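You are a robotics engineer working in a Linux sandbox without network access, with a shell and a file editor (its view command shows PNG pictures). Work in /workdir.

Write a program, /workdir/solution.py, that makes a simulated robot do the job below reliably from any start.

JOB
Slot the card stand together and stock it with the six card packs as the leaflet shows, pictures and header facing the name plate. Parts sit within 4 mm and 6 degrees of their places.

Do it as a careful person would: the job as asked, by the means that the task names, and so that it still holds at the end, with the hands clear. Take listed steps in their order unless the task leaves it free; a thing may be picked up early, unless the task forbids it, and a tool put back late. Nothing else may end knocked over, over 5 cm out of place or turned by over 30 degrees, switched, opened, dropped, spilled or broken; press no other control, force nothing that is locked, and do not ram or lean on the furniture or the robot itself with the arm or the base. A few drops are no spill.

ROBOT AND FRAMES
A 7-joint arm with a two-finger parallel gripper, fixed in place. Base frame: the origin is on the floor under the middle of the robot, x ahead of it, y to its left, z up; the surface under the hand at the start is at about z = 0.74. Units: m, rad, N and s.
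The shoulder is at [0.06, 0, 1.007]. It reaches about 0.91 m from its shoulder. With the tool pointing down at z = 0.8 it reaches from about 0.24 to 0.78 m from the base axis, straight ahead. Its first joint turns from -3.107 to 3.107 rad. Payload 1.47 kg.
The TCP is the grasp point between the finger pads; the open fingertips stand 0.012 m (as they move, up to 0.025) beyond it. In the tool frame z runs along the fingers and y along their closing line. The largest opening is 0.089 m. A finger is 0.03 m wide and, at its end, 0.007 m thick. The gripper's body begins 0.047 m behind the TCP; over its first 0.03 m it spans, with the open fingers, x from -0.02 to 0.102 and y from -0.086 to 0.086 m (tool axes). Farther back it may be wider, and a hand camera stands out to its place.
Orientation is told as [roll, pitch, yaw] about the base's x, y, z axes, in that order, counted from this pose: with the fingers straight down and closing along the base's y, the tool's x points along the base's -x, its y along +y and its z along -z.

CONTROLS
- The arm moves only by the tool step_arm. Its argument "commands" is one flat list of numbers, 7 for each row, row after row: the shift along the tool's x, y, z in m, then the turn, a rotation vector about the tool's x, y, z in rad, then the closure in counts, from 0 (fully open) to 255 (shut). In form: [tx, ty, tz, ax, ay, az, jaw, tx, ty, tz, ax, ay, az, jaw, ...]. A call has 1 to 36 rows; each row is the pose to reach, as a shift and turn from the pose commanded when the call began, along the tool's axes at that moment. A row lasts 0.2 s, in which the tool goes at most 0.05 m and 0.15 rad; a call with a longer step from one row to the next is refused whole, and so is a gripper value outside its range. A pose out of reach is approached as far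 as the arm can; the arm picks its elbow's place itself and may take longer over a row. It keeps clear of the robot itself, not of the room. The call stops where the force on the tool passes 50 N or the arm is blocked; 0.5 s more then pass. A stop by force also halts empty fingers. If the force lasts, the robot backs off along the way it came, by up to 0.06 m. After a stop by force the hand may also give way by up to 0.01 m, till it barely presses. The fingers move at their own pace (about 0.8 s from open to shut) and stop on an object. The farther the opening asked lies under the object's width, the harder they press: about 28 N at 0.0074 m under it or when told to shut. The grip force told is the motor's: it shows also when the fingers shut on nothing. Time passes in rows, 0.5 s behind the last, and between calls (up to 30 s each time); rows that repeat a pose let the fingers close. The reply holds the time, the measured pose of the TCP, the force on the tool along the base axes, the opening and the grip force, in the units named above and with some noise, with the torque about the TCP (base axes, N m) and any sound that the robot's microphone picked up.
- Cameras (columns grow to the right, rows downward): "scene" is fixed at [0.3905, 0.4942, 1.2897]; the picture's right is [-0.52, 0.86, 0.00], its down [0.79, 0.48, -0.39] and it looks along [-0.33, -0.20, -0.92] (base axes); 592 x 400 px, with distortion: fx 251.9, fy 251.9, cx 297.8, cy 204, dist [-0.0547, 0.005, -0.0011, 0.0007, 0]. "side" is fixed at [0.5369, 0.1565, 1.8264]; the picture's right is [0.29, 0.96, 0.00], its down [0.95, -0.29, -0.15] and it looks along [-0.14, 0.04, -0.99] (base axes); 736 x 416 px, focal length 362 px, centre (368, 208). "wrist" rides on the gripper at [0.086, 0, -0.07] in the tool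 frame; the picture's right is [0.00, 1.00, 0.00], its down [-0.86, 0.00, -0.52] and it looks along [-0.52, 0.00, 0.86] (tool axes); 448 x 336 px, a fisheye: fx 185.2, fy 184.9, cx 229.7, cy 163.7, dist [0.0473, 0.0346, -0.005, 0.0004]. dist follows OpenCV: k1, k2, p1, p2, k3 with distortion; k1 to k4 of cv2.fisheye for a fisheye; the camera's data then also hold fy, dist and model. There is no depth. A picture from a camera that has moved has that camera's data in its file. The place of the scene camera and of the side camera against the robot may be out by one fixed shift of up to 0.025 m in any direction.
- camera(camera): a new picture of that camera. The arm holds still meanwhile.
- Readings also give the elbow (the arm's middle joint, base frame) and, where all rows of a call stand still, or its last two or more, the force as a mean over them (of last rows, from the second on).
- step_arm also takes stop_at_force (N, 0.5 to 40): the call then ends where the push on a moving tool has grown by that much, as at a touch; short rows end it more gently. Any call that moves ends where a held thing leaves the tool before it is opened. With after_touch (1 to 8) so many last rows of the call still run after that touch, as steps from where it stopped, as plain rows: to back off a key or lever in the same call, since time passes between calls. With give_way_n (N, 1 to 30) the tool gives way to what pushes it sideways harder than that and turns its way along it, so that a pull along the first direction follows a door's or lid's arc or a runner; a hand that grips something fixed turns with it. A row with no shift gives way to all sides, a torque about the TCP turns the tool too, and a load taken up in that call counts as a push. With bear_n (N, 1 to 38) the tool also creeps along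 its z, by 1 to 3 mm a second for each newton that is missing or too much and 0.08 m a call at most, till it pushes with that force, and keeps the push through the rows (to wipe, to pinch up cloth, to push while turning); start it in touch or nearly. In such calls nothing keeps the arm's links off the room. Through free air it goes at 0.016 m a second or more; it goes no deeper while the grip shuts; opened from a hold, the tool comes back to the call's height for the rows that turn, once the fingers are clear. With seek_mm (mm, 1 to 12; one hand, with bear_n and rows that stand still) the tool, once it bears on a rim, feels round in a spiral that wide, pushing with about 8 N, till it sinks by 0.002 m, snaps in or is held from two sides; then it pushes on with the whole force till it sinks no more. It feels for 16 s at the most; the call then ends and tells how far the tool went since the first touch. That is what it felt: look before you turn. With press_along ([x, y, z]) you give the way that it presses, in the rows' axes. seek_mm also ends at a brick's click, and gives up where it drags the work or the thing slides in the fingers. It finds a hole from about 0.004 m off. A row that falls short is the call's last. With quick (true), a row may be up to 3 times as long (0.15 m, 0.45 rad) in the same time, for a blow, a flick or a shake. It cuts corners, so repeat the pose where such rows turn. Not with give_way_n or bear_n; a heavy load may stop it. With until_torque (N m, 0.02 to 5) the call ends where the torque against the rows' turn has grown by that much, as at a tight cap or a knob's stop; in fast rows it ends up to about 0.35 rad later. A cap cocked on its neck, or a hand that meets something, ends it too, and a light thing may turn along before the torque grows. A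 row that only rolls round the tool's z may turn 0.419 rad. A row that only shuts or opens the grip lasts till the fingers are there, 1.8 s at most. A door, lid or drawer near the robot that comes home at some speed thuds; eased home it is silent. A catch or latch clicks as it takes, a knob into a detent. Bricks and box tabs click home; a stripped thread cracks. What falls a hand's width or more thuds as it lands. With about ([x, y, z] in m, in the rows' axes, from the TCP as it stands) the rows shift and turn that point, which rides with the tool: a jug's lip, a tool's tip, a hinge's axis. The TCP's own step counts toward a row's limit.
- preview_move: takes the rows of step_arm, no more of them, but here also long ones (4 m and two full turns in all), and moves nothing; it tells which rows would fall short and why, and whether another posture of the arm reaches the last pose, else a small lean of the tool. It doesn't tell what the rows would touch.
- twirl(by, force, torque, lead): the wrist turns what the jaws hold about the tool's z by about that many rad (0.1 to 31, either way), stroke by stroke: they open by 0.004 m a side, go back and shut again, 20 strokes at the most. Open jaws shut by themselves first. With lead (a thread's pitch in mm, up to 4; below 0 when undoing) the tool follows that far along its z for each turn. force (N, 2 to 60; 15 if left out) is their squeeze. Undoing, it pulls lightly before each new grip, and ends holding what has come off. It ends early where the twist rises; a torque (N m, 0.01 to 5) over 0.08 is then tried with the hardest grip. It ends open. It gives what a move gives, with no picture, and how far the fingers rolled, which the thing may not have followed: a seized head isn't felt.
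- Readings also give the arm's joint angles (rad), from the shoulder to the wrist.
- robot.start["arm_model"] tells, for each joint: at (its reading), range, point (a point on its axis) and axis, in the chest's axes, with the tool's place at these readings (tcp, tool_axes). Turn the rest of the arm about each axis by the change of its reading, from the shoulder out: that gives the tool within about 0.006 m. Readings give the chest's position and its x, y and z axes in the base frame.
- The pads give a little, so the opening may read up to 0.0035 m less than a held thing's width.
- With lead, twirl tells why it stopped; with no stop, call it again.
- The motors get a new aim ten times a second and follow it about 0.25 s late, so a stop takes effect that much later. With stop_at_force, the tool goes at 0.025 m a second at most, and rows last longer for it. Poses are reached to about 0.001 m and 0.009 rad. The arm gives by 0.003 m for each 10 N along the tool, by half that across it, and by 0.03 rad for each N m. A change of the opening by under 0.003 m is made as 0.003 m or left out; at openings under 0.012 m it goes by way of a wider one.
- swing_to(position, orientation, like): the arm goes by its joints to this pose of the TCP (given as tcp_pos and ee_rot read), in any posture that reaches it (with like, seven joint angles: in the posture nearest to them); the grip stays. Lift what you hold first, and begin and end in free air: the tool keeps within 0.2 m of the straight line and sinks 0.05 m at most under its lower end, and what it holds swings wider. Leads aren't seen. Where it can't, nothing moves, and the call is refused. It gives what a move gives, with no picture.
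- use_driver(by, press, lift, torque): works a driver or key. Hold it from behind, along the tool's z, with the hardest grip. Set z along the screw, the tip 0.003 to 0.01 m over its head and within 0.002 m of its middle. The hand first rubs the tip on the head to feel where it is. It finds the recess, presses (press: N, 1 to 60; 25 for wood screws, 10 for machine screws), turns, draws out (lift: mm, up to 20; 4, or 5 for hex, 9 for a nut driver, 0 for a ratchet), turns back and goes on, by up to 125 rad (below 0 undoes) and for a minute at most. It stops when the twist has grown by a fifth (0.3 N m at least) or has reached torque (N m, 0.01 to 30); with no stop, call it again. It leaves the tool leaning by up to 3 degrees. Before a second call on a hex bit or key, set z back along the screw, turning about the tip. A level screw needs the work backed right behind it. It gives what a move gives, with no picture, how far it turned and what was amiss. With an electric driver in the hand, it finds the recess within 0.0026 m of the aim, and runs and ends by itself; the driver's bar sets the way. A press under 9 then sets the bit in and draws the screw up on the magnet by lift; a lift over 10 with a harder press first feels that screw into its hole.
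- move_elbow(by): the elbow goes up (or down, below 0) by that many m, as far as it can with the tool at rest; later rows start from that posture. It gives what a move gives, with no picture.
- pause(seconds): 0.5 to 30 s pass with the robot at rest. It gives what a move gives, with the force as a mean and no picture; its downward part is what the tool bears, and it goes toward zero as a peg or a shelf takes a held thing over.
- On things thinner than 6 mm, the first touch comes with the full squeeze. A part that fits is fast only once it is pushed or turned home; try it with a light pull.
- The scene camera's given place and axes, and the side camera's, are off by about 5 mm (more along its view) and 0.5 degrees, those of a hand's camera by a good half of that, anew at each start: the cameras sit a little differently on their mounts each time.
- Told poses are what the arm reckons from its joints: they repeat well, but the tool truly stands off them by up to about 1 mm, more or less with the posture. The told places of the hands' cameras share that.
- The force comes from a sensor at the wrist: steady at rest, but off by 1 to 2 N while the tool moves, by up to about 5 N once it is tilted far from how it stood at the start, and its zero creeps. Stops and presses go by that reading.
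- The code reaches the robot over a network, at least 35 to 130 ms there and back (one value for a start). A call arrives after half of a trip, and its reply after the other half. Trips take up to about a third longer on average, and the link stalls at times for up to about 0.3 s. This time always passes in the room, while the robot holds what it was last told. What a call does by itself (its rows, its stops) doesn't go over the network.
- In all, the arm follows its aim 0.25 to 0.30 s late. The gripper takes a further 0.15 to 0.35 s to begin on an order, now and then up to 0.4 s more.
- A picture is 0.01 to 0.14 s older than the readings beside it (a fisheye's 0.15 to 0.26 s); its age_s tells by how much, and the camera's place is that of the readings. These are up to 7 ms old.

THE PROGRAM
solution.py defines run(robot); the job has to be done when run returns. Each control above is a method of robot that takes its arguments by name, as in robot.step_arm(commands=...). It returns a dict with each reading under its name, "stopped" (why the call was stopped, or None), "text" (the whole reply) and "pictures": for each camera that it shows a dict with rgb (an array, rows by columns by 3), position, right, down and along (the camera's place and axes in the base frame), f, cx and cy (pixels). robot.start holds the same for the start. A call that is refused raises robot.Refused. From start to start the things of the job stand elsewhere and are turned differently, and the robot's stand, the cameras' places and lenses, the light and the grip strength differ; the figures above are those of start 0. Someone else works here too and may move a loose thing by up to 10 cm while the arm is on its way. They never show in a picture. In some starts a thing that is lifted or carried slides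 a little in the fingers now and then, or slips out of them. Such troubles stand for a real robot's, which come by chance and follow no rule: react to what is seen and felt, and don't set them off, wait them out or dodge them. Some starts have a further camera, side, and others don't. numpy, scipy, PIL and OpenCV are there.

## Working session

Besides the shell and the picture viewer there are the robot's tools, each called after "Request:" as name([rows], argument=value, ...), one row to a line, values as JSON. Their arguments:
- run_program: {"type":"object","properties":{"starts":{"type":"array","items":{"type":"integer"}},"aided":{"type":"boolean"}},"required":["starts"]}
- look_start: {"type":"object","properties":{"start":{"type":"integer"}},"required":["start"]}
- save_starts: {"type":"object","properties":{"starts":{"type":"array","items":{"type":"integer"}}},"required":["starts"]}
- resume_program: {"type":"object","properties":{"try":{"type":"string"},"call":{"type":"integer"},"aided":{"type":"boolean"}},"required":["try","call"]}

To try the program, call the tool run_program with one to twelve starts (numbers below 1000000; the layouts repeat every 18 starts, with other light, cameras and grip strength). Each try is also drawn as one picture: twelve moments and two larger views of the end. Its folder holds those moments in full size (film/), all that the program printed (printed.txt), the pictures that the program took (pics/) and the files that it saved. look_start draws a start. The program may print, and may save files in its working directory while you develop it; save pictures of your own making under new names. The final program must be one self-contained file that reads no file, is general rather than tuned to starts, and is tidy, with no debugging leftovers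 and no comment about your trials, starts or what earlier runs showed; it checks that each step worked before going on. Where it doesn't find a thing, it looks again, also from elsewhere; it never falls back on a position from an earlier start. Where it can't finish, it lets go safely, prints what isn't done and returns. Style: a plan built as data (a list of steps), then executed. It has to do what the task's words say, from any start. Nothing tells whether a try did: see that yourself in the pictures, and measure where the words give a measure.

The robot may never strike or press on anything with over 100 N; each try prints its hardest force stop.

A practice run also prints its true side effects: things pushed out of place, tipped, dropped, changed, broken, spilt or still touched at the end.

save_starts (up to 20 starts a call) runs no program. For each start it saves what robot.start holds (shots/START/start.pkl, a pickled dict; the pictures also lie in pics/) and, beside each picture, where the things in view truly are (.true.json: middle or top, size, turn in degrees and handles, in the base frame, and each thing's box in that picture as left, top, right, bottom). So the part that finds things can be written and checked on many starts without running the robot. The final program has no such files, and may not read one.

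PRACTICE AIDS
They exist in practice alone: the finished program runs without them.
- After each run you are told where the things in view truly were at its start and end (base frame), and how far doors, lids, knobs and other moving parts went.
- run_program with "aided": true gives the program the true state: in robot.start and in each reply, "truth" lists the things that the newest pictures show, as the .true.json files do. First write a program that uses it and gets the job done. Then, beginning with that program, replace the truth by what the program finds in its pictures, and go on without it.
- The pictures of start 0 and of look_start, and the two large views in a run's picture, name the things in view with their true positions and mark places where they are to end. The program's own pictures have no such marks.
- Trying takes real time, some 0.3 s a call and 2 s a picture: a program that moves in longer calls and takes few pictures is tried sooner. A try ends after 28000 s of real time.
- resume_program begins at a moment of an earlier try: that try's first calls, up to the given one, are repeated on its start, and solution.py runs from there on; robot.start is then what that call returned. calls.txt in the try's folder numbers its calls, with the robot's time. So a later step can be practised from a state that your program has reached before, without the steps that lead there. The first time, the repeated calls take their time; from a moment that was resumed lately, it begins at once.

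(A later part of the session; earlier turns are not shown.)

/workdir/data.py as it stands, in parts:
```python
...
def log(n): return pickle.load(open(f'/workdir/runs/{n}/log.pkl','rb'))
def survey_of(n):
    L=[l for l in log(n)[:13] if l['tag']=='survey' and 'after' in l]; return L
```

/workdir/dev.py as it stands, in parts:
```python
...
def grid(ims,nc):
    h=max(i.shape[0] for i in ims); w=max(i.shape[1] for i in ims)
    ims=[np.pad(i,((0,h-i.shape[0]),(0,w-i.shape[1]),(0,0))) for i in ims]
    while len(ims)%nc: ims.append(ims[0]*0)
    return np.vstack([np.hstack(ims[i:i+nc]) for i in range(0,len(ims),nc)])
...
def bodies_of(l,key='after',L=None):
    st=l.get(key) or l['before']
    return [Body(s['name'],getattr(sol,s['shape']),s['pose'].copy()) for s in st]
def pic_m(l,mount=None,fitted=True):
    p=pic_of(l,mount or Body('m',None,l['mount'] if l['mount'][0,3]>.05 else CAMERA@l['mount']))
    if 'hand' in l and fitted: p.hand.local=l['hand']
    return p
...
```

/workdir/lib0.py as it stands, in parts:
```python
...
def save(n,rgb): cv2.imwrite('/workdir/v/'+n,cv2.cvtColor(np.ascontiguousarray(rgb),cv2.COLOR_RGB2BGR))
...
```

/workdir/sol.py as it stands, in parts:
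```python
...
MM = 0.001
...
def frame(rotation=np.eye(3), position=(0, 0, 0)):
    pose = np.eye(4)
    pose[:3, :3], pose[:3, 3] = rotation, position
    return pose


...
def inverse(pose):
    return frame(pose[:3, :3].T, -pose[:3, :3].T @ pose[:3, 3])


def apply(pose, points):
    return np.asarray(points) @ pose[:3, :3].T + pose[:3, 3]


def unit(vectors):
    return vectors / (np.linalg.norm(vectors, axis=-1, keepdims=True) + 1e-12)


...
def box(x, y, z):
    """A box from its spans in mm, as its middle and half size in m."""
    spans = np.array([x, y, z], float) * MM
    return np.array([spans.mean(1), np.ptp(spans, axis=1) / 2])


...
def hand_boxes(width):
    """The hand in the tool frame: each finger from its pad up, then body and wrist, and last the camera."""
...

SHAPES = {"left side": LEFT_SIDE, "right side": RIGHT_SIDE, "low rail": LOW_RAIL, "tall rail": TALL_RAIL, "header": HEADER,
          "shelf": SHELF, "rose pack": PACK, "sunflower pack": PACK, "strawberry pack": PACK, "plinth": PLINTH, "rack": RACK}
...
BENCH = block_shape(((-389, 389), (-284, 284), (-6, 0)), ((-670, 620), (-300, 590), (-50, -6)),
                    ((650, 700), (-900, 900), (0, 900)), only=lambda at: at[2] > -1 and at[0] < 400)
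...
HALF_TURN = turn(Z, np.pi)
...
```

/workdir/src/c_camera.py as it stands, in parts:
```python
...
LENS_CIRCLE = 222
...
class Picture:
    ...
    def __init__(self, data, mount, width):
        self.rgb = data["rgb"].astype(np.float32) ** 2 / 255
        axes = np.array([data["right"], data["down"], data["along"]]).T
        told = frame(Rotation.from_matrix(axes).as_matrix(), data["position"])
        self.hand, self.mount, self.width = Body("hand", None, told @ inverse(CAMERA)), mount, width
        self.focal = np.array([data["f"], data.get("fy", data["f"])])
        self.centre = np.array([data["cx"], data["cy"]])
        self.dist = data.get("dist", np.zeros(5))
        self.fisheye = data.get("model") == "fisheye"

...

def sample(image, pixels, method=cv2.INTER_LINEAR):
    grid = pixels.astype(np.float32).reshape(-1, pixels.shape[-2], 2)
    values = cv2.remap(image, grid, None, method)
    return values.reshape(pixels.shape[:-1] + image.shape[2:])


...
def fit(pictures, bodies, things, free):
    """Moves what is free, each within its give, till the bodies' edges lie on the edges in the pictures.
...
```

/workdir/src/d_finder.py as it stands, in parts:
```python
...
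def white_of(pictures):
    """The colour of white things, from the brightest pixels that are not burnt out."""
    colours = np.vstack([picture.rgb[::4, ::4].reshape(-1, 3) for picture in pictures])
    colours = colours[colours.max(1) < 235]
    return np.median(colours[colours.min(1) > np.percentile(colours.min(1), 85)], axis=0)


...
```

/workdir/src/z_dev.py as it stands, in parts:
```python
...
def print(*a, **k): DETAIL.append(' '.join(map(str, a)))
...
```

```bash
cd /workdir && cat src/i_worker.py src/z_dev.py; cat dev.py data.py build.sh
```

```text
# ---------------------------------------------------------------- the worker

SWAY = give(1.2, 1.2, 0.8, 0.1, 0.1, 0.1)
RESTING = give(1.5, 1.5, 0.3, 0.3, 0.3, 1.5)
SEATED = give(0.7, 0.7, 0.4, 0.7, 0.7, 0.5)
RELEASED = give(1.2, 1.2, 2, 1, 1, 0.8)
STANDING = give(0.4, 0.4, 0, 0, 0, 0.2)
NUDGES = ((0, 0), (0, 0), (0.9, 0), (-0.9, 0), (0, 1), (0, -1), (0.9, 1), (-0.9, -1), (0.9, -1), (-0.9, 1))

# Where the camera goes to survey the bench, and what it looks at, in the bench's frame.
VIEWS = (((0.15, -0.22, 0.36), (0.17, -0.18)), ((0.38, -0.25, 0.34), (0.33, -0.15)), ((0.43, -0.02, 0.34), (0.33, -0.07)),
         ((0.15, 0.04, 0.34), (0.22, -0.03)), ((-0.12, 0.0, 0.36), (-0.12, -0.06)), ((-0.31, -0.19, 0.36), (-0.24, -0.14)))


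class Worker:
    """Keeps a picture of the bench in mind and carries out the steps of the plan."""

    def __init__(self, robot):
        self.arm = Arm(robot)
        self.mount = Body("camera", None, CAMERA)
        self.things, self.placed, self.held = [], {}, None
        self.bench = self.plinth = None

    def room(self, without=None):
        return Room([body for body in self.things if body is not without])

    def look(self):
        picture = self.arm.look(self.mount)
        if self.held:
            self.held.parent = picture.hand
        return picture

    def measure(self, free):
        """Takes a picture, places the hand by all that it shows, and fits what is free."""
        picture = self.look()
        found = fit([picture], self.things[2:], self.things, {picture.hand: SWAY, **free})
        self.arm.correct(picture.hand.pose)
        return found

    def go(self, pose, speed=0.14, floor=MAT + 0.085):
        load = [(np.eye(4), hand_boxes(round(self.arm.width, 3)))]
        if self.held:
            load.append((self.held.local, self.held.shape.boxes))
        arm = self.arm
        arm.correct(arm.told)
        if not self.held:
            arm.unwind()
        up, across, down = route(self.room(self.held), load, arm.aim, pose, arm.spin, floor)
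        if lean_of(pose) > 30 * DEG and down:
            arm.follow([arm.aim, *up, *across], speed)
            arm.raise_elbow()
            up = across = []
        arm.follow([*up, *across, *down, pose], speed)
        arm.raise_elbow()

    def view(self, eye, target, *spins):
        self.go(vantage(eye, target, *spins), floor=MAT + 0.2)
        return self.look()

    def circle(self, target, height=0.27):
        """Three pictures of a place, from three sides."""
        bearing = np.arctan2(target[1], target[0] - SHOULDER[0])
        spins = sorted((-100, 0, 100), reverse=bool(self.arm.spin > 0))
        return [self.view(target + height * Z + 0.1 * turn(Z, bearing + spin * DEG)[:3, 0], target, (spin,)) for spin in spins]

    # ------------------------------------------------------------ the survey

    def find_bench(self):
        """Looks down from high up till it has seen the whole mat. Gives the last picture."""
        blue, bearing = blue_ground(self.look()), to_polar(self.arm.aim)[1]
        for swing in (0, 0, 25, -25, 60, -60, 100, -100):
            if blue.sum() > 300:
                bearing = np.arctan2(*(GROUND[blue].mean(0) - SHOULDER)[1::-1])
            eye = apply(flat(SHOULDER[0], 0, 1.2, np.clip(bearing + swing * DEG, -2.6, 2.6)), 0.44 * X)
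            pose = vantage(eye, eye - Z, (0,))
            self.arm.follow(sum(arch_over(self.arm.aim, pose, 1.09, self.arm.spin), []), 0.16)
            picture = self.look()
            blue |= blue_ground(picture)
            pose = mat_frame(GROUND[blue]) if blue.sum() > 2000 else None
            if pose is not None:
                self.bench = Body("bench", BENCH, pose)
                self.things = [self.bench, Body("leaflet", LEAFLET, pose @ LEAFLET_PLACE)]
                return picture
        raise Trouble("the mat is nowhere to be seen")

    def tour(self):
        bench = self.bench.pose
        return [self.view(apply(bench, eye), apply(bench, (*target, 0))) for eye, target in VIEWS]

    # ------------------------------------------------------------ one step

    def loose(self):
        return [body for body in self.things if body.shape in RESTS and body not in self.placed.values()]

    def to_come(self, steps):
        """The parts that these steps will add to the stand."""
        return [Body(step.part, SHAPES[step.part], self.plinth.pose @ shift(*np.multiply(step.place, MM)))
                for step in steps if step not in self.placed]

    def goals(self, step, room):
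        stand, shape = self.plinth.pose, SHAPES[step.part]
        way = [stand[:3, :3] @ offset * MM for offset in step.way]
        aim = stand @ shift(*np.add(step.place, step.aim) * MM)
        back = stand[:3, 1] * (4 if shape in (SHELF, PACK) else 1)
        return [Spot(room, shape, aim @ flip, way, back=back) for flip in (np.eye(4), HALF_TURN)[:1 + step.reversible]]

    def choose(self, step):
        """The part to take for a step, the grip, and where to put it: its place or a stopover."""
        options = []
        for body in self.things:
            if body.name == step.part and body not in self.placed.values():
                start = Spot(self.room(body), body.shape, body.pose, taking=True)
                goals, distance = self.goals(step, start.room), np.linalg.norm(body.pose[:3, 3] - SHOULDER)
                options.append((min(best_grip(start, goals)[0], 20) + distance, body, start, goals))
        for _, body, start, goals in sorted(options, key=lambda option: option[0]):
            grip, goal = plan_grip(start, goals, lambda: stopovers(start.room, body.shape, self.bench.pose))
            if goal:
                return body, grip, goal, goal in goals
        raise Trouble("no such part can be reached")

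    def aside(self, body):
        """The grip and the free place by which a part is best set aside for later."""
        step = next(step for step in PLAN if step.part == body.name and step not in self.placed)
        start = Spot(self.room(body), body.shape, body.pose, taking=True)
        later = Room(start.room.bodies + self.to_come(PLAN[:PLAN.index(step)]))
        grip, goal = plan_grip(start, self.goals(step, later), lambda: stopovers(later, body.shape, self.bench.pose), direct=False)
        if goal is None and not self.placed:
            tops = [self.plinth.pose @ turn(Z, yaw * DEG) @ RESTS[body.shape][0] for yaw in range(0, 360, 15)]
            grip, goal = best_grip(start, [Spot(start.room, body.shape, top) for top in tops])[1:]
        return grip, goal

    def screened(self):
        """The loose parts that will be hard to get at once the stand is up."""
        fixed = [body for body in self.things if body not in self.loose()]

        def effort(body, bodies):
            spot = Spot(Room(bodies), body.shape, body.pose, taking=True)
            return best_grip(spot, [spot])[0] / 2

        return [body for body in self.loose() if effort(body, fixed + self.to_come(PLAN)) > max(effort(body, fixed) + 1.5, 5)
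                or Room(self.to_come(PLAN)).gap(body.pose, body.shape.boxes) < 0.005]

    def take(self, body, grip):
        arm, (pose, width, _) = self.arm, (column[grip] for column in GRIPS[body.shape])
        arm.open_to(opening(width))
        self.go(body.pose @ pose @ shift(z=-0.045))
        found = self.measure({body: SEATED if body.parent else RESTING})
        self.note("pick", body, found)
        if found[body][0] < 0.6:
            raise Trouble("it is not where it was")
        arm.move(body.pose @ pose @ shift(z=-0.03))
        if arm.feel(body.pose @ pose, 6, 0.025):
            raise Trouble("the fingers met something")
        miss = untwist(inverse(body.pose @ pose) @ arm.tool)
        self.note("down", body, False, 0, fmt(twist(miss)), fmt(pose), [np.arccos(-arm.tool[2, 2]) / DEG, arm.spin / DEG, reach_left(arm.tool) / MM])
        arm.open_to(max(0.0, width - (0.006 if body.shape is PACK else 0.008)))
        if not max(0.0015, width - 0.0052) < arm.width < width + 0.002:
            raise Trouble("the fingers missed it")
        self.held = body
        body.local = inverse(pose @ twist(miss * (1, 0, 1, 0, 1, 0)))
        self.note("held", body, self.measure({body: self.slack(0)}))
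        arm.move(shift(z=0.018) @ arm.aim, 0.04)

    def slack(self, slide):
        """How far the held part may be off in the fingers, when it may have slid down by so many mm."""
        axes = self.held.local[:3, :3]
        closing, down = np.abs(axes[1]), np.abs((self.arm.tool[2, :3] * (1, 0, 1)) @ axes)
        return give(*(0.8 - 0.3 * closing + slide * down), 0.4, 0.4, 0.4)

    def put(self, body, grip, goal, final):
        arm, anchor = self.arm, self.plinth if final else self.bench
        seat = inverse(anchor.pose) @ goal.pose

        def tool_at(offset):
            return shift(*offset) @ anchor.pose @ seat @ inverse(body.local)

        def goes_down(nudge):
            for k, offset in enumerate(goal.way):
                if k and arm.feel(tool_at(offset + nudge), 5):
                    return False
                if k < 2:
                    self.note("hover", body, self.measure({self.plinth: STANDING, body: self.slack(2.5)}))
                    arm.move(tool_at(offset + nudge), 0.03)
            room, hand = self.room(body), hand_boxes(GRIPS[body.shape][1][grip])
            ends = [tool_at(nudge - sink * Z) for sink in np.arange(6, -8, -1) * MM]
            end = next((end for end in ends if room.gap(end, hand, 0.004) > 0), ends[-1])
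            touched = arm.feel(end, 5, 0.02)
            left = arm.tool[2, 3] - tool_at(nudge)[2, 3]
            self.note("down", body, touched, left, fmt(inverse(tool_at(nudge)) @ arm.tool), arm.reading["ft_force"])
            return left < min(0.011, goal.way[0][2] / 3.5)

        self.go(tool_at(goal.way[0]), 0.1)
        for nudge in NUDGES:
            if goes_down(anchor.pose[:3, :2] @ nudge * MM):
                break
            arm.move(shift(z=tool_at(goal.way[0])[2, 3] - arm.aim[2, 3]) @ arm.aim, 0.04)
        else:
            raise Trouble("it does not go in")
        arm.open_to(opening(GRIPS[body.shape][1][grip], True))
        self.held = None
        body.put(anchor.pose @ seat, self.plinth if final else None)
        arm.move(arm.aim @ shift(z=-0.045), 0.05)
        self.note("after", body, self.measure({self.plinth: STANDING, body: RELEASED if final else RESTING}))

    def carry_out(self, step):
        for _ in range(4):
            body, grip, goal, final = self.choose(step)
            self.target = body
            self.take(body, grip)
            self.put(body, grip, goal, final)
            if final:
                self.placed[step] = body
                return


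import pickle, traceback, builtins
DETAIL = []
def print(*a, **k): DETAIL.append(' '.join(map(str, a)))
np.set_printoptions(suppress=True, precision=2, linewidth=200)
def fmt(T): v = untwist(T); return np.r_[v[:3]/MM, v[3:]/DEG].round(1)
def true_pose(t):
    n=t['name']; c=np.array(t['centre']); yaw=t['yaw']*DEG
    if 'plinth' in n: return 'plinth',PLINTH,flat(c[0],c[1],t['foot_top_z'][1],yaw)
    if 'shelf' in n: return 'shelf',SHELF,flat(c[0],c[1],t['foot_top_z'][0],yaw)
    if 'pack' in n: return n.split()[0]+' pack',PACK,flat(*c,yaw)@turn(X,-t['tilt']*DEG)
NAMES = {v: k for k, v in list(globals().items()) if isinstance(v, Shape)}
class Dev(Worker):
    def __init__(self, robot):
        super().__init__(robot); self.log = []; self.truth = robot.start.get('truth'); self.tag = 'survey'
        cam = robot.camera
        def camera(**k):
            r = cam(**k); self.raw = r; return r
        robot.camera = camera
        st = robot.step_arm; seen = set()
        def step_arm(**k):
            r = st(**k); lines = [x for x in r['text'].split('\n') if not any(x.startswith(y) for y in ('t:', 'tcp_pos', 'ee_rot', 'ft_force', 'mean force', 'wrist_t', 'width', 'grip_f', 'joint', 'elbow', 'chest'))]
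            key = ''.join(c for c in ' '.join(lines) if not c.isdigit())
            if key not in seen or 'heard' in key: seen.add(key); print('  >>', r['t'], lines, r['stopped'])
            return r
        robot.step_arm = step_arm
    def state(self):
        return [dict(name=b.name, shape=NAMES[b.shape], pose=b.pose, held=b is self.held, placed=b in self.placed.values()) for b in self.things]
    def look(self):
        p = super().look(); self.pic = p; self.told = p.hand.pose; self.locals = {b: b.local for b in self.things}
        self.log.append(dict(tag=self.tag, pic=self.raw['pictures']['wrist'], width=p.width, q=self.arm.reading['joint angles'], elbow=self.arm.reading['elbow'], truth=self.raw.get('truth'), before=self.state(), mount=self.mount.local))
        return p
    def note(self, tag, body, *a):
        f = lambda v: ' '.join(f'{x:.1f}' for x in v)
        if tag != 'down':
            found = a[0]
            self.log[-1].update(tag=tag, after=self.state(), name=body.name, index=self.things.index(body), hand=self.pic.hand.pose)
            out = f"{found[body][0]:.2f}/{found[body][1]} d[{f(fmt(inverse(self.locals[body]) @ body.local))}] hand[{f(fmt(inverse(self.told) @ self.pic.hand.pose)[:3])}]"
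            out += ' ' + ','.join(f'{b.name}:{v[0]:.1f}' for b, v in found.items() if b is not body and v[0] < .7 and v[1] > 8 * v[0] and v[1])
        else: out = f"{a[0]} {a[1] * 1000:.1f} " + ' '.join(f'[{f(v)}]' for v in a[2:])
        print(len(self.log) - 1, f"t{self.arm.reading['t']:.0f}", tag, body.name, out)
    def survey(self):
        T = self.truth
        self.arm.open_to(0.004)
        pics = [self.find_bench()] + self.tour()
        fit(pics, self.things, self.things, {self.bench: give(6, 6, 0, 0, 0, 1), self.things[1]: give(6, 6, 1, 1, 0, 1)})
        lr = [t for t in T if t['name'] == 'low rail'][0]
        K = flat(*lr['centre'][:2], MAT, lr['yaw'] * DEG); rack = Body('rack', RACK, K)
        print('bench', fmt(inverse(K) @ self.bench.pose), len(self.log))
        self.things += [rack] + [Body(n, SHAPES[n], p, rack) for n, p in RACK_SLOTS]
        for t in T:
            r = true_pose(t)
            if r: self.things.append(Body(*r))
        self.plinth = [b for b in self.things if b.name == 'plinth'][0]
        pics += self.circle(self.plinth.pose[:3, 3])
        bodies = self.things[2:]
        free = {self.mount: give(2, 2, 2, .4, .4, .4), **{p.hand: SWAY * .6 for p in pics}}
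        free.update({b: SEATED if b.parent else give(2, 2, .1, 0, 0, 1.5) if b.shape in (RACK, PLINTH) else RESTING for b in bodies})
        found = fit(pics, bodies, self.things, free)
        print('mount', fmt(inverse(CAMERA) @ self.mount.local), np.array([found[b][0] for b in bodies]))
        for l, p in zip(self.log[-10:], pics): l.update(hand=p.hand.pose, mount=self.mount.local, after=self.state())
def run(robot):
    w = Dev(robot); done = 0
    try:
        w.survey()
        for b in (x for _ in range(3) for x in w.screened()):
            g, goal = w.aside(b); w.target = b; print('aside', b.name, g)
            w.take(b, g); w.put(b, g, goal, False)
        for k, step in enumerate(PLAN): w.carry_out(step); done += 1
    except Exception as e:
        print(traceback.format_exc()[-700:]); w.tag = 'trouble'; n = len(w.log)
        try:
            w.look(); at = w.arm.tool[:3, 3] * (1, 1, 0) + 0.78 * Z
            if 'slipped' in str(e) or not w.held:
                w.held = None; w.arm.open_to(min(.088, w.arm.width + .01)); w.arm.move(shift(z=.05) @ w.arm.aim); w.things.remove(w.target); w.arm.open_to(.004)
                w.circle(at); w.tour()
        except Exception as e2: print('again', e2)
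        builtins.print('FAILED at', done, e, 'picture', n)
    finally:
        pickle.dump(w.log, open('log.pkl', 'wb'))
    builtins.print('done', done, [d[:150] for d in DETAIL if '>>' in d][1:]); open('detail.txt', 'w').write('\n'.join(DETAIL))
import glob,sys,types,pickle,json
def source(): return ''.join(open(f).read() for f in sorted(glob.glob('/workdir/src/[a-y]_*.py')))
open('/workdir/sol.py','w').write(source())
from sol import *
from lib0 import save,rect,start,truth
np.set_printoptions(suppress=True,precision=3,linewidth=200)
def load(run,name='log.pkl'): return pickle.load(open(glob.glob(f'/workdir/runs/{run}_*')[0]+'/'+name,'rb'))
def pic_of(l,mount=None): return Picture(l['pic'],mount or Body('m',None,CAMERA),l['width'])
def asdict(p): return dict(rgb=np.sqrt(p.rgb*255).astype(np.uint8),position=p.pose[:3,3],right=p.pose[:3,0],down=p.pose[:3,1],along=p.pose[:3,2],f=p.focal[0],fy=p.focal[1],cx=p.centre[0],cy=p.centre[1],dist=p.dist,model='fisheye' if p.fisheye else 'radial')
def fmt(T): v=untwist(T); return np.r_[v[:3]/MM,v[3:]/DEG].round(2)
def overlay(p,bodies,others=(),s=3,crop=None):
    im=p.rgb/np.percentile(p.rgb,99.5); im=(np.clip(im,0,1)**0.35*255).astype(np.uint8); im=cv2.resize(im,None,fx=s,fy=s,interpolation=cv2.INTER_CUBIC)
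    for b in bodies:
        i,px,n=clear_edges(p,b,[*bodies,*others])
        if not len(i): continue
        o,st=nearest_edges(edge_profiles(p,px,n,1.75))
        for q,oo,ss in zip(px,o,st):
            cv2.circle(im,tuple((((q+.5)*s-.5)*16).astype(int)),14,(0,255,0) if abs(oo)<1 and ss>.045 else (255,0,0),-1,cv2.LINE_AA,4)
    if crop is not None: im=im[crop[1]*s:crop[3]*s,crop[0]*s:crop[2]*s]
    return im[::-1,::-1]
def grid(ims,nc):
    h=max(i.shape[0] for i in ims); w=max(i.shape[1] for i in ims)
    ims=[np.pad(i,((0,h-i.shape[0]),(0,w-i.shape[1]),(0,0))) for i in ims]
    while len(ims)%nc: ims.append(ims[0]*0)
    return np.vstack([np.hstack(ims[i:i+nc]) for i in range(0,len(ims),nc)])
def true_pose(t):
    """pose of the shape frame from a truth entry (upright things)"""
    n=t['name']; c=np.array(t['centre']); yaw=t['yaw']*DEG
    if 'plinth' in n: return PLINTH,flat(c[0],c[1],t['foot_top_z'][1],yaw)
    if 'shelf' in n: return SHELF,flat(c[0],c[1],t['foot_top_z'][0],yaw)
    if 'pack' in n: return PACK,flat(*c,yaw)@turn(X,-t['tilt']*DEG)
    if 'low rail' in n: return LOW_RAIL,flat(c[0],c[1],t['foot_top_z'][0],yaw)
    if 'tall rail' in n: return TALL_RAIL,flat(c[0],c[1],t['foot_top_z'][0],yaw)
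    if 'header' in n: return HEADER,flat(c[0],c[1],t['foot_top_z'][0],yaw)
    if 'side' in n: return LEFT_SIDE,flat(c[0],c[1],t['foot_top_z'][0],yaw)
import sol
def bodies_of(l,key='after',L=None):
    st=l.get(key) or l['before']
    return [Body(s['name'],getattr(sol,s['shape']),s['pose'].copy()) for s in st]
def pic_m(l,mount=None,fitted=True):
    p=pic_of(l,mount or Body('m',None,l['mount'] if l['mount'][0,3]>.05 else CAMERA@l['mount']))
    if 'hand' in l and fitted: p.hand.local=l['hand']
    return p
def show(run,idx,s=2,nc=2,crop=(20,0,440,290),key='after'):
    L=load(run); ims=[]
    for i in idx:
        l=L[i]; B=[b for b in bodies_of(l,key) if b.shape is not BENCH]
        im=overlay(pic_m(l),B,s=s,crop=crop).copy(); cv2.putText(im,f"{i} {l['tag']}",(5,25),0,.8,(0,255,255),2); ims.append(im)
    save('s.png',grid(ims,nc))
from dev import *
import os
def logs():
    out=[]
    for f in sorted(glob.glob('/workdir/runs/0*/log.pkl')):
        n=os.path.basename(os.path.dirname(f))
        if int(n[:3])>=14: out.append(n)
    return out
def log(n): return pickle.load(open(f'/workdir/runs/{n}/log.pkl','rb'))
def survey_of(n):
    L=[l for l in log(n)[:13] if l['tag']=='survey' and 'after' in l]; return L
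#!/bin/bash
cd /workdir; cat src/[a-y]_*.py > solution.py; for f in "$@"; do cat src/$f >> solution.py; done; python3 -c "import ast;ast.parse(open('solution.py').read())"
```

```bash
cd /workdir && cat t13.py | head -60; cat t12.py | head -40; cat > t15.py <<'E'
from data import *
n=sys.argv[1]
L=survey_of(n)
ims=[]
for l in L:
    p=pic_m(l); im=p.rgb/np.percentile(p.rgb,99.5); ims.append((np.clip(im,0,1)**0.45*255).astype(np.uint8)[::-1,::-1])
save('s.png',grid(ims[:9],3))
E
python3 t15.py 017_start10; ls runs
```

```text
from data import *
S={}
rng=np.random.default_rng(0)
for n in logs():
    L=survey_of(n); P=[pic_m(l) for l in L]; B=bodies_of(L[0]); white=white_of(P); print(n,len(L),white)
    for p in P:
        eye=p.pose[:3,3]
        for b in B:
            if b.name=='leaflet' or (b.shape is PACK and abs(b.pose[2,2])<.995): continue
            for m,h in b.shape.boxes[:2 if b.shape is not BENCH else 2]:
                for ax,s in ((0,1),(0,-1),(1,1),(1,-1),(2,1)):
                    if np.delete(h,ax).min()<.008 or (b.shape is PACK and (ax,s)==(1,-1)) or (b.shape is BENCH and ax!=2): continue
                    q=m+rng.uniform(-1,1,(10 if b.shape is not BENCH else 60,3))*(h-.005).clip(0); q[:,ax]=m[ax]+s*(h[ax]+.0005); W=apply(b.pose,q)
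                    ok=(unit(eye-W)@b.pose[:3,ax]*s>.35); px=p.project(W); ok&=p.inside(px)&~hidden(eye,W,p.hand.pose,hand_boxes(p.width)[:-2],.003)
                    for o in B:
                        ok&=~hidden(eye,W,o.pose,o.shape.boxes,.003 if o is not b else 0)
                    if ok.any():
                        name=b.name if b.shape is not BENCH else 'mat' if h[2]<.005 else 'table'
                        name='panel' if 'rail' in name or 'side' in name else name
                        S.setdefault(name,[]).append(sample(cv2.blur(p.rgb,(3,3)),px[None,ok])[0]/white)
pickle.dump(S,open('/tmp/S.pkl','wb'))
col=dict(mat=(0,0,255),table=(0,0,0),panel=(0,190,190),shelf=(255,140,0),header=(128,0,160),plinth=(110,60,20),rack=(0,150,0)); col.update({'rose pack':(255,105,220),'sunflower pack':(200,200,0),'strawberry pack':(255,0,0)})
im=np.full((800,1500,3),255,np.uint8)
for x in np.arange(-1,3,.5):
    for o in (0,750): cv2.line(im,(o+int(200+x*190),0),(o+int(200+x*190),800),(220,220,220)); cv2.putText(im,str(x),(o+int(200+x*190),795),0,.4,(0,0,0))
for y in np.arange(-4.5,1.5,.5): cv2.line(im,(0,int(200-y*130)),(1500,int(200-y*130)),(220,220,220)); cv2.putText(im,str(y),(0,int(200-y*130)),0,.4,(0,0,0))
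for k,v in S.items():
    v=np.log(np.vstack(v)+.003); v=v[rng.permutation(len(v))[:1200]]; print(k,len(v),np.percentile(v[:,0]-v[:,1],(5,50,95)),np.percentile(v[:,2]-v[:,1],(5,50,95)),np.percentile(v[:,0],(5,50,95)))
    for r,g,b in v: cv2.circle(im,(int(200+(r-g)*190),int(200-(b-g)*130)),1,col[k],-1); cv2.circle(im,(950+int((r-g)*190),int(200-r*130)),1,col[k],-1)
save('s.png',im)
from t3 import *
def draw(W,B,extra=()):
    im=np.full((460,620,3),255,np.uint8); f=lambda P:((apply(inverse(B),P)[...,:2]*(500,-500)+(300,160))).astype(int)
    for b,c in [(b,(0,0,0)) for b in W]+[(b,(255,0,0)) for b in extra]:
        for m,h in b.shape.boxes[:2]:
            P=apply(b.pose,m+h*np.array(list(itertools.product((-1,1),repeat=3)))); cv2.polylines(im,[cv2.convexHull(f(P))],True,c,1)
    for r in (.45,.65,.85): cv2.circle(im,tuple(f(SHOULDER)),int(r*500),(0,160,0),1)
    return im
if __name__=='__main__':
  ims=[]
  for i in (14,17,2,7,4,13):
    w=Worker.__new__(Worker); w.things,B=world(i); w.bench=w.things[0]; w.plinth=[b for b in w.things if b.name=='plinth'][0]; w.placed={}
    b=max([b for b in w.things if b.shape is SHELF],key=lambda b:np.linalg.norm(b.pose[:3,3]-SHOULDER))
    later=Room(w.room(b).bodies+w.to_come(PLAN[:6])); S=stopovers(later,SHELF,B)
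    st=Spot(w.room(b),SHELF,b.pose,taking=True); ok=[g for g in range(len(st.tools)) if np.isfinite(st.guess[g]) and np.isfinite(st.cost(g))]
    print(i,len(S),len(ok),sorted({(int(lean_of(st.tools[g])/DEG+.5),int(GRIPS[SHELF][1][g]*1000)) for g in ok}))
    ims.append(draw(w.things,B,[Body('',SHELF,p.pose) for p,_ in S]))
  save('s.png',grid(ims,3))
002_start1
003_start3
004_start3
006_start3
007_start3
008_start3
009_start2
010_start5
011_start5
012_start5
013_start5
014_start11
015_start0
015_start2
015_start4
015_start8
016_start0
017_start0
017_start1
017_start10
017_start14
017_start16
017_start7
```

View /workdir/v/s.png

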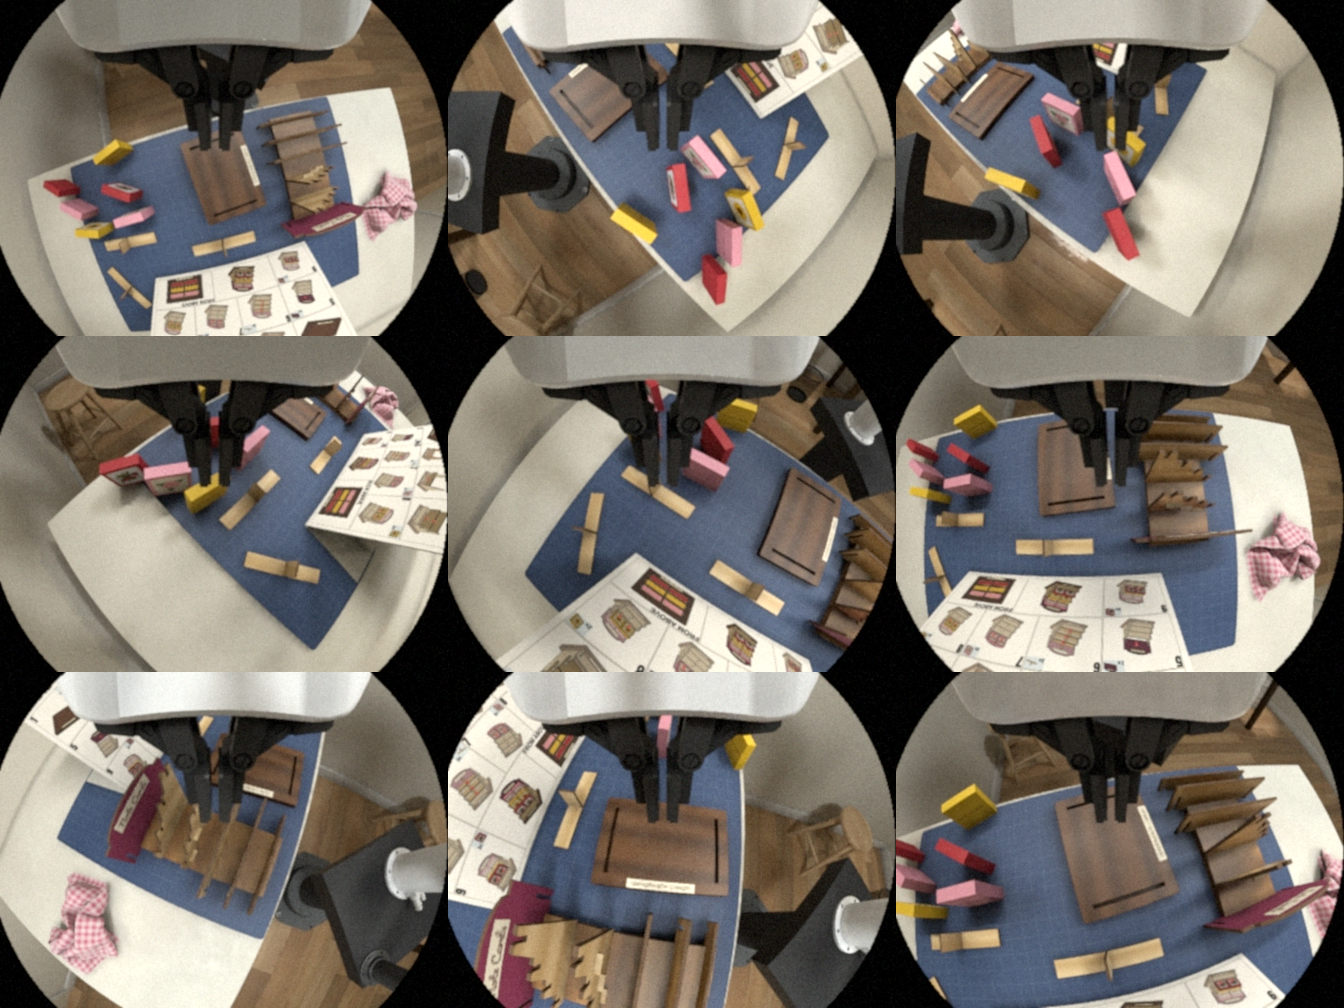

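```bash
cd /workdir
python3 - <<'E'
import re
s=open('/workdir/src/c_camera.py').read()
old=s[s.index("        self.dist = data.get"):s.index("def sample(")]
new='''        self.dist = data["dist"]

    @property
    def pose(self):
        return self.hand.pose @ self.mount.local

    def bend(self, angle):
        k, a2 = self.dist, angle * angle
        return angle * (1 + a2 * (k[0] + a2 * (k[1] + a2 * (k[2] + a2 * k[3]))))

    def pixels(self, local):
        """Pixels of points given in the camera's frame."""
        off = np.hypot(local[..., 0], local[..., 1]) + 1e-12
        return local[..., :2] * (self.bend(np.arctan2(off, local[..., 2])) / off)[..., None] * self.focal + self.centre

    def project(self, points):
        return self.pixels(apply(inverse(self.pose), points))

    def grid(self):
        return np.stack(np.indices(self.rgb.shape[:2])[::-1], axis=-1)

    def rays(self):
        """The direction of each pixel, in the base frame."""
        plane, angles = (self.grid() - self.centre) / self.focal, np.linspace(0, 1.5, 200)
        angle = np.interp(np.linalg.norm(plane, axis=-1, keepdims=True), self.bend(angles), angles)
        return np.dstack([unit(plane) * np.sin(angle), np.cos(angle)]) @ self.pose[:3, :3].T

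    def inside(self, pixels, margin=3):
        framed = (pixels > margin) & (pixels < np.array(self.rgb.shape[1::-1]) - 1 - margin)
        return framed.all(-1) & (np.linalg.norm(pixels - self.centre, axis=-1) < LENS_CIRCLE - margin)


'''
s=s.replace(old,new)
open('/workdir/src/c_camera.py','w').write(s)
E
cat >> src/d_finder.py <<'E'


# Each hue is a range of log(red / green) and log(blue / green): its two ends and its width.
HUES = {
    "blue": ((-0.48, 0.72), (-0.22, 0.47), 0.08),
    "white": ((-0.03, 0.02), (0.16, -0.13), 0.07),
    "walnut": ((0.24, -0.1), (0.62, -0.52), 0.08),
    "pine": ((0.22, -0.42), (0.47, -0.8), 0.07),
    "oak": ((0.3, -0.45), (0.8, -1.3), 0.09),
    "plum": ((1.3, 0.62), (1.7, 0.8), 0.12),
    "pink": ((0.62, 0.24), (0.9, 0.33), 0.1),
    "yellow": ((0.3, -1.55), (0.5, -2.7), 0.13),
    "red": ((1.6, 0.18), (2.4, 0.35), 0.17),
}
CARD = ("white", box((-30, 30), (-11, -9), (-30, 30))), (None, box((-20, 20), (-11, -9), (-24, 24)))

# The hue of each thing, and the patches on it that have another.
LOOKS = {
    "bench": ("blue", ("white", BENCH.boxes[1] + (0 * Z, MM * Z))),
    "rack": ("walnut",),
    "plinth": ("walnut", ("white", box((-50, 50), (-74, -61), (-1, 1)))),
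    "left side": ("oak",), "right side": ("oak",), "low rail": ("oak",), "tall rail": ("oak",),
    "header": ("plum", ("white", box((-52, 52), (-3, -2), (89, 114)))),
    "shelf": ("pine",),
    "rose pack": ("pink", *CARD), "sunflower pack": ("yellow", *CARD), "strawberry pack": ("red", *CARD),
}


def hue_numbers(name, points):
    """The hue at points on a thing, as its number; one past the last for what has no one hue."""
    ground, *patches = LOOKS.get(name, (None,))
    hues = [*HUES, None]
    numbers = np.full(len(points), hues.index(ground))
    for hue, (middle, half) in patches:
        numbers[(np.abs(points - middle) < half).all(1)] = hues.index(hue)
    return numbers


@functools.lru_cache(maxsize=None)
def skin(name, count=600):
    """Points spread evenly over the surface of a thing, in no order, with their normals and hues."""
    boxes, random = SHAPES[name].boxes, np.random.default_rng(0)
    areas = np.prod(boxes[:, 1], axis=1, keepdims=True) / boxes[:, 1]
    steps = (np.arange(1, 3 * count)[:, None] * 1.1673039782614 ** -np.arange(1.0, 5)) % 1
    faces = np.searchsorted(np.cumsum(np.repeat(areas, 2)), steps[:, 3] * 2 * areas.sum())
    normals = np.eye(3)[faces // 2 % 3] * (faces % 2 * 2 - 1)[:, None]
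    points = boxes[faces // 6, 0] + boxes[faces // 6, 1] * np.where(normals == 0, 2 * steps[:, :3] - 1, normals)
    bare = ~(np.abs((points + 0.1 * MM * normals)[:, None] - boxes[:, 0]) < boxes[:, 1]).all(2).any(1)
    points, normals = points[bare][:count], normals[bare][:count]
    return points, normals, hue_numbers(name, points)


class Sight:
    """What a picture shows that the known things do not account for."""

    def __init__(self, picture, white, things):
        self.picture, self.rays = picture, picture.rays().reshape(-1, 3)
        light = np.log(cv2.GaussianBlur(picture.rgb, (0, 0), 0.8) / white + 0.004).reshape(-1, 3)
        chroma = light[:, ::2] - light[:, 1:2]
        self.hues = np.ones((len(HUES) + 1, len(chroma)), np.float32)
        for k, (start, end, width) in enumerate(HUES.values()):
            way, off = np.subtract(end, start), chroma - start
            off -= np.clip(off @ way / (way @ way), 0, 1)[:, None] * way
            self.hues[k] = 1 / (1 + ((off ** 2).sum(1) / width ** 2) ** 2)
        self.depth = np.where(picture.inside(picture.grid()), 9.0, 0.0).ravel()
        self.known = np.ones(len(chroma), np.float32)
        self.cover(None, picture.hand.pose, hand_boxes(picture.width)[:-2] + (0 * Z, np.full(3, 2 * MM)))
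        for body in things:
            self.cover(body.name, body.pose, body.shape.boxes)

    def cover(self, name, pose, boxes):
        """Takes a known thing into account: it hides what is behind it and explains its own hue."""
        eye = apply(inverse(pose), self.picture.pose[:3, 3])
        for middle, half in boxes:
            towards = pose[:3, :3] @ (middle - eye)
            clear = towards @ towards - half @ half
            index = np.flatnonzero(self.rays @ towards > (np.sqrt(clear) if clear > 0 else -np.inf))
            ways = self.rays[index] @ pose[:3, :3] + 1e-12
            through, across = (middle - eye) / ways, half / np.abs(ways)
            near = (through - across).max(1)
            hit = (near > 0) & (near < (through + across).min(1)) & (near < self.depth[index])
            index, points = index[hit], eye + ways[hit] * near[hit, None]
            self.depth[index], self.known[index] = near[hit], self.hues[hue_numbers(name, points), index]

    def gains(self, local, hues):
        """For points in the camera's frame: whether they show, and how much better than before their hues would fit."""
        height, width = self.picture.rgb.shape[:2]
        column, row = np.moveaxis(self.picture.pixels(local) + 0.5, -1, 0).astype(int)
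        index = row.clip(0, height - 1) * width + column.clip(0, width - 1)
        own, known = np.where(hues < len(HUES), self.hues[hues, index], 0.5), self.known[index]
        distance = np.sqrt(np.einsum("...j,...j", local, local))
        return distance, distance < self.depth[index] + 0.004, own - known - 0.15 * (1 - own) * (1 - known)


def merits(sights, name, poses, count):
    """How much of the pictures a thing would explain in each of these poses, and the most that it could."""
    points, normals, hues = (column[:count] for column in skin(name))
    total, most = np.zeros((2, len(poses)))
    for sight in sights:
        seen = inverse(sight.picture.pose) @ poses
        turned = seen[:, :3, :3].transpose(0, 2, 1)
        local = points @ turned + seen[:, None, :3, 3]
        distance, shows, gain = sight.gains(local, hues)
        weight = shows * np.maximum(-np.einsum("npj,npj->np", local, normals @ turned) / distance, 0) / count
        total += (weight * gain).sum(1)
        most += weight.sum(1)
    return total, most
E
cat > t16.py <<'E'
from data import *
import time
n=sys.argv[1]
L=survey_of(n)[:7]; P=[pic_m(l) for l in L]; B=bodies_of(L[0]); white=white_of(P)
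t=time.time(); S=[Sight(p,white,B[:2]) for p in P]; print(time.time()-t)
col=np.array([(40,60,160),(255,255,255),(110,60,20),(255,220,150),(200,140,40),(128,0,160),(255,105,220),(255,255,0),(255,0,0)])
ims=[]
for s in S[:6]:
    g=(s.hues[:-1]-s.known).clip(0); im=(col[g.argmax(0)]*g.max(0)[:,None]); im[s.depth<.15]=(0,60,0)
    ims.append(im.reshape(336,448,3).astype(np.uint8)[::-1,::-1])
save('s.png',grid(ims,3))
for b in B[2:]:
    t=time.time(); a,m=merits(S,b.name,np.array([b.pose]*100+[b.pose@HALF_TURN]),300); print(b.name,a[0].round(2),m[0].round(2),(a/m)[0].round(2),a[-1].round(2),round(time.time()-t,3))
E
python3 t16.py 017_start10
```

```text
1.155491828918457
rack 0.34 1.35 0.25 -0.67 0.018
low rail 0.09 0.45 0.2 0.1 0.016
tall rail 0.15 0.34 0.44 0.14 0.017
tall rail 0.2 0.37 0.54 0.2 0.015
left side 0.31 0.43 0.7 0.18 0.02
right side 0.28 0.5 0.57 0.15 0.018
header 0.15 0.44 0.34 0.06 0.018
plinth 0.98 1.33 0.74 0.9 0.019
shelf 0.98 1.49 0.66 0.99 0.017
strawberry pack 0.35 0.69 0.51 0.32 0.019
strawberry pack 0.33 0.8 0.41 0.3 0.017
shelf 0.96 1.51 0.64 1.0 0.017
sunflower pack 0.33 0.66 0.49 0.26 0.017
sunflower pack 0.29 0.77 0.37 0.16 0.017
shelf 0.77 1.27 0.61 0.78 0.018
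rose pack 0.5 0.86 0.58 0.38 0.017
rose pack 0.56 0.91 0.61 0.4 0.018
```

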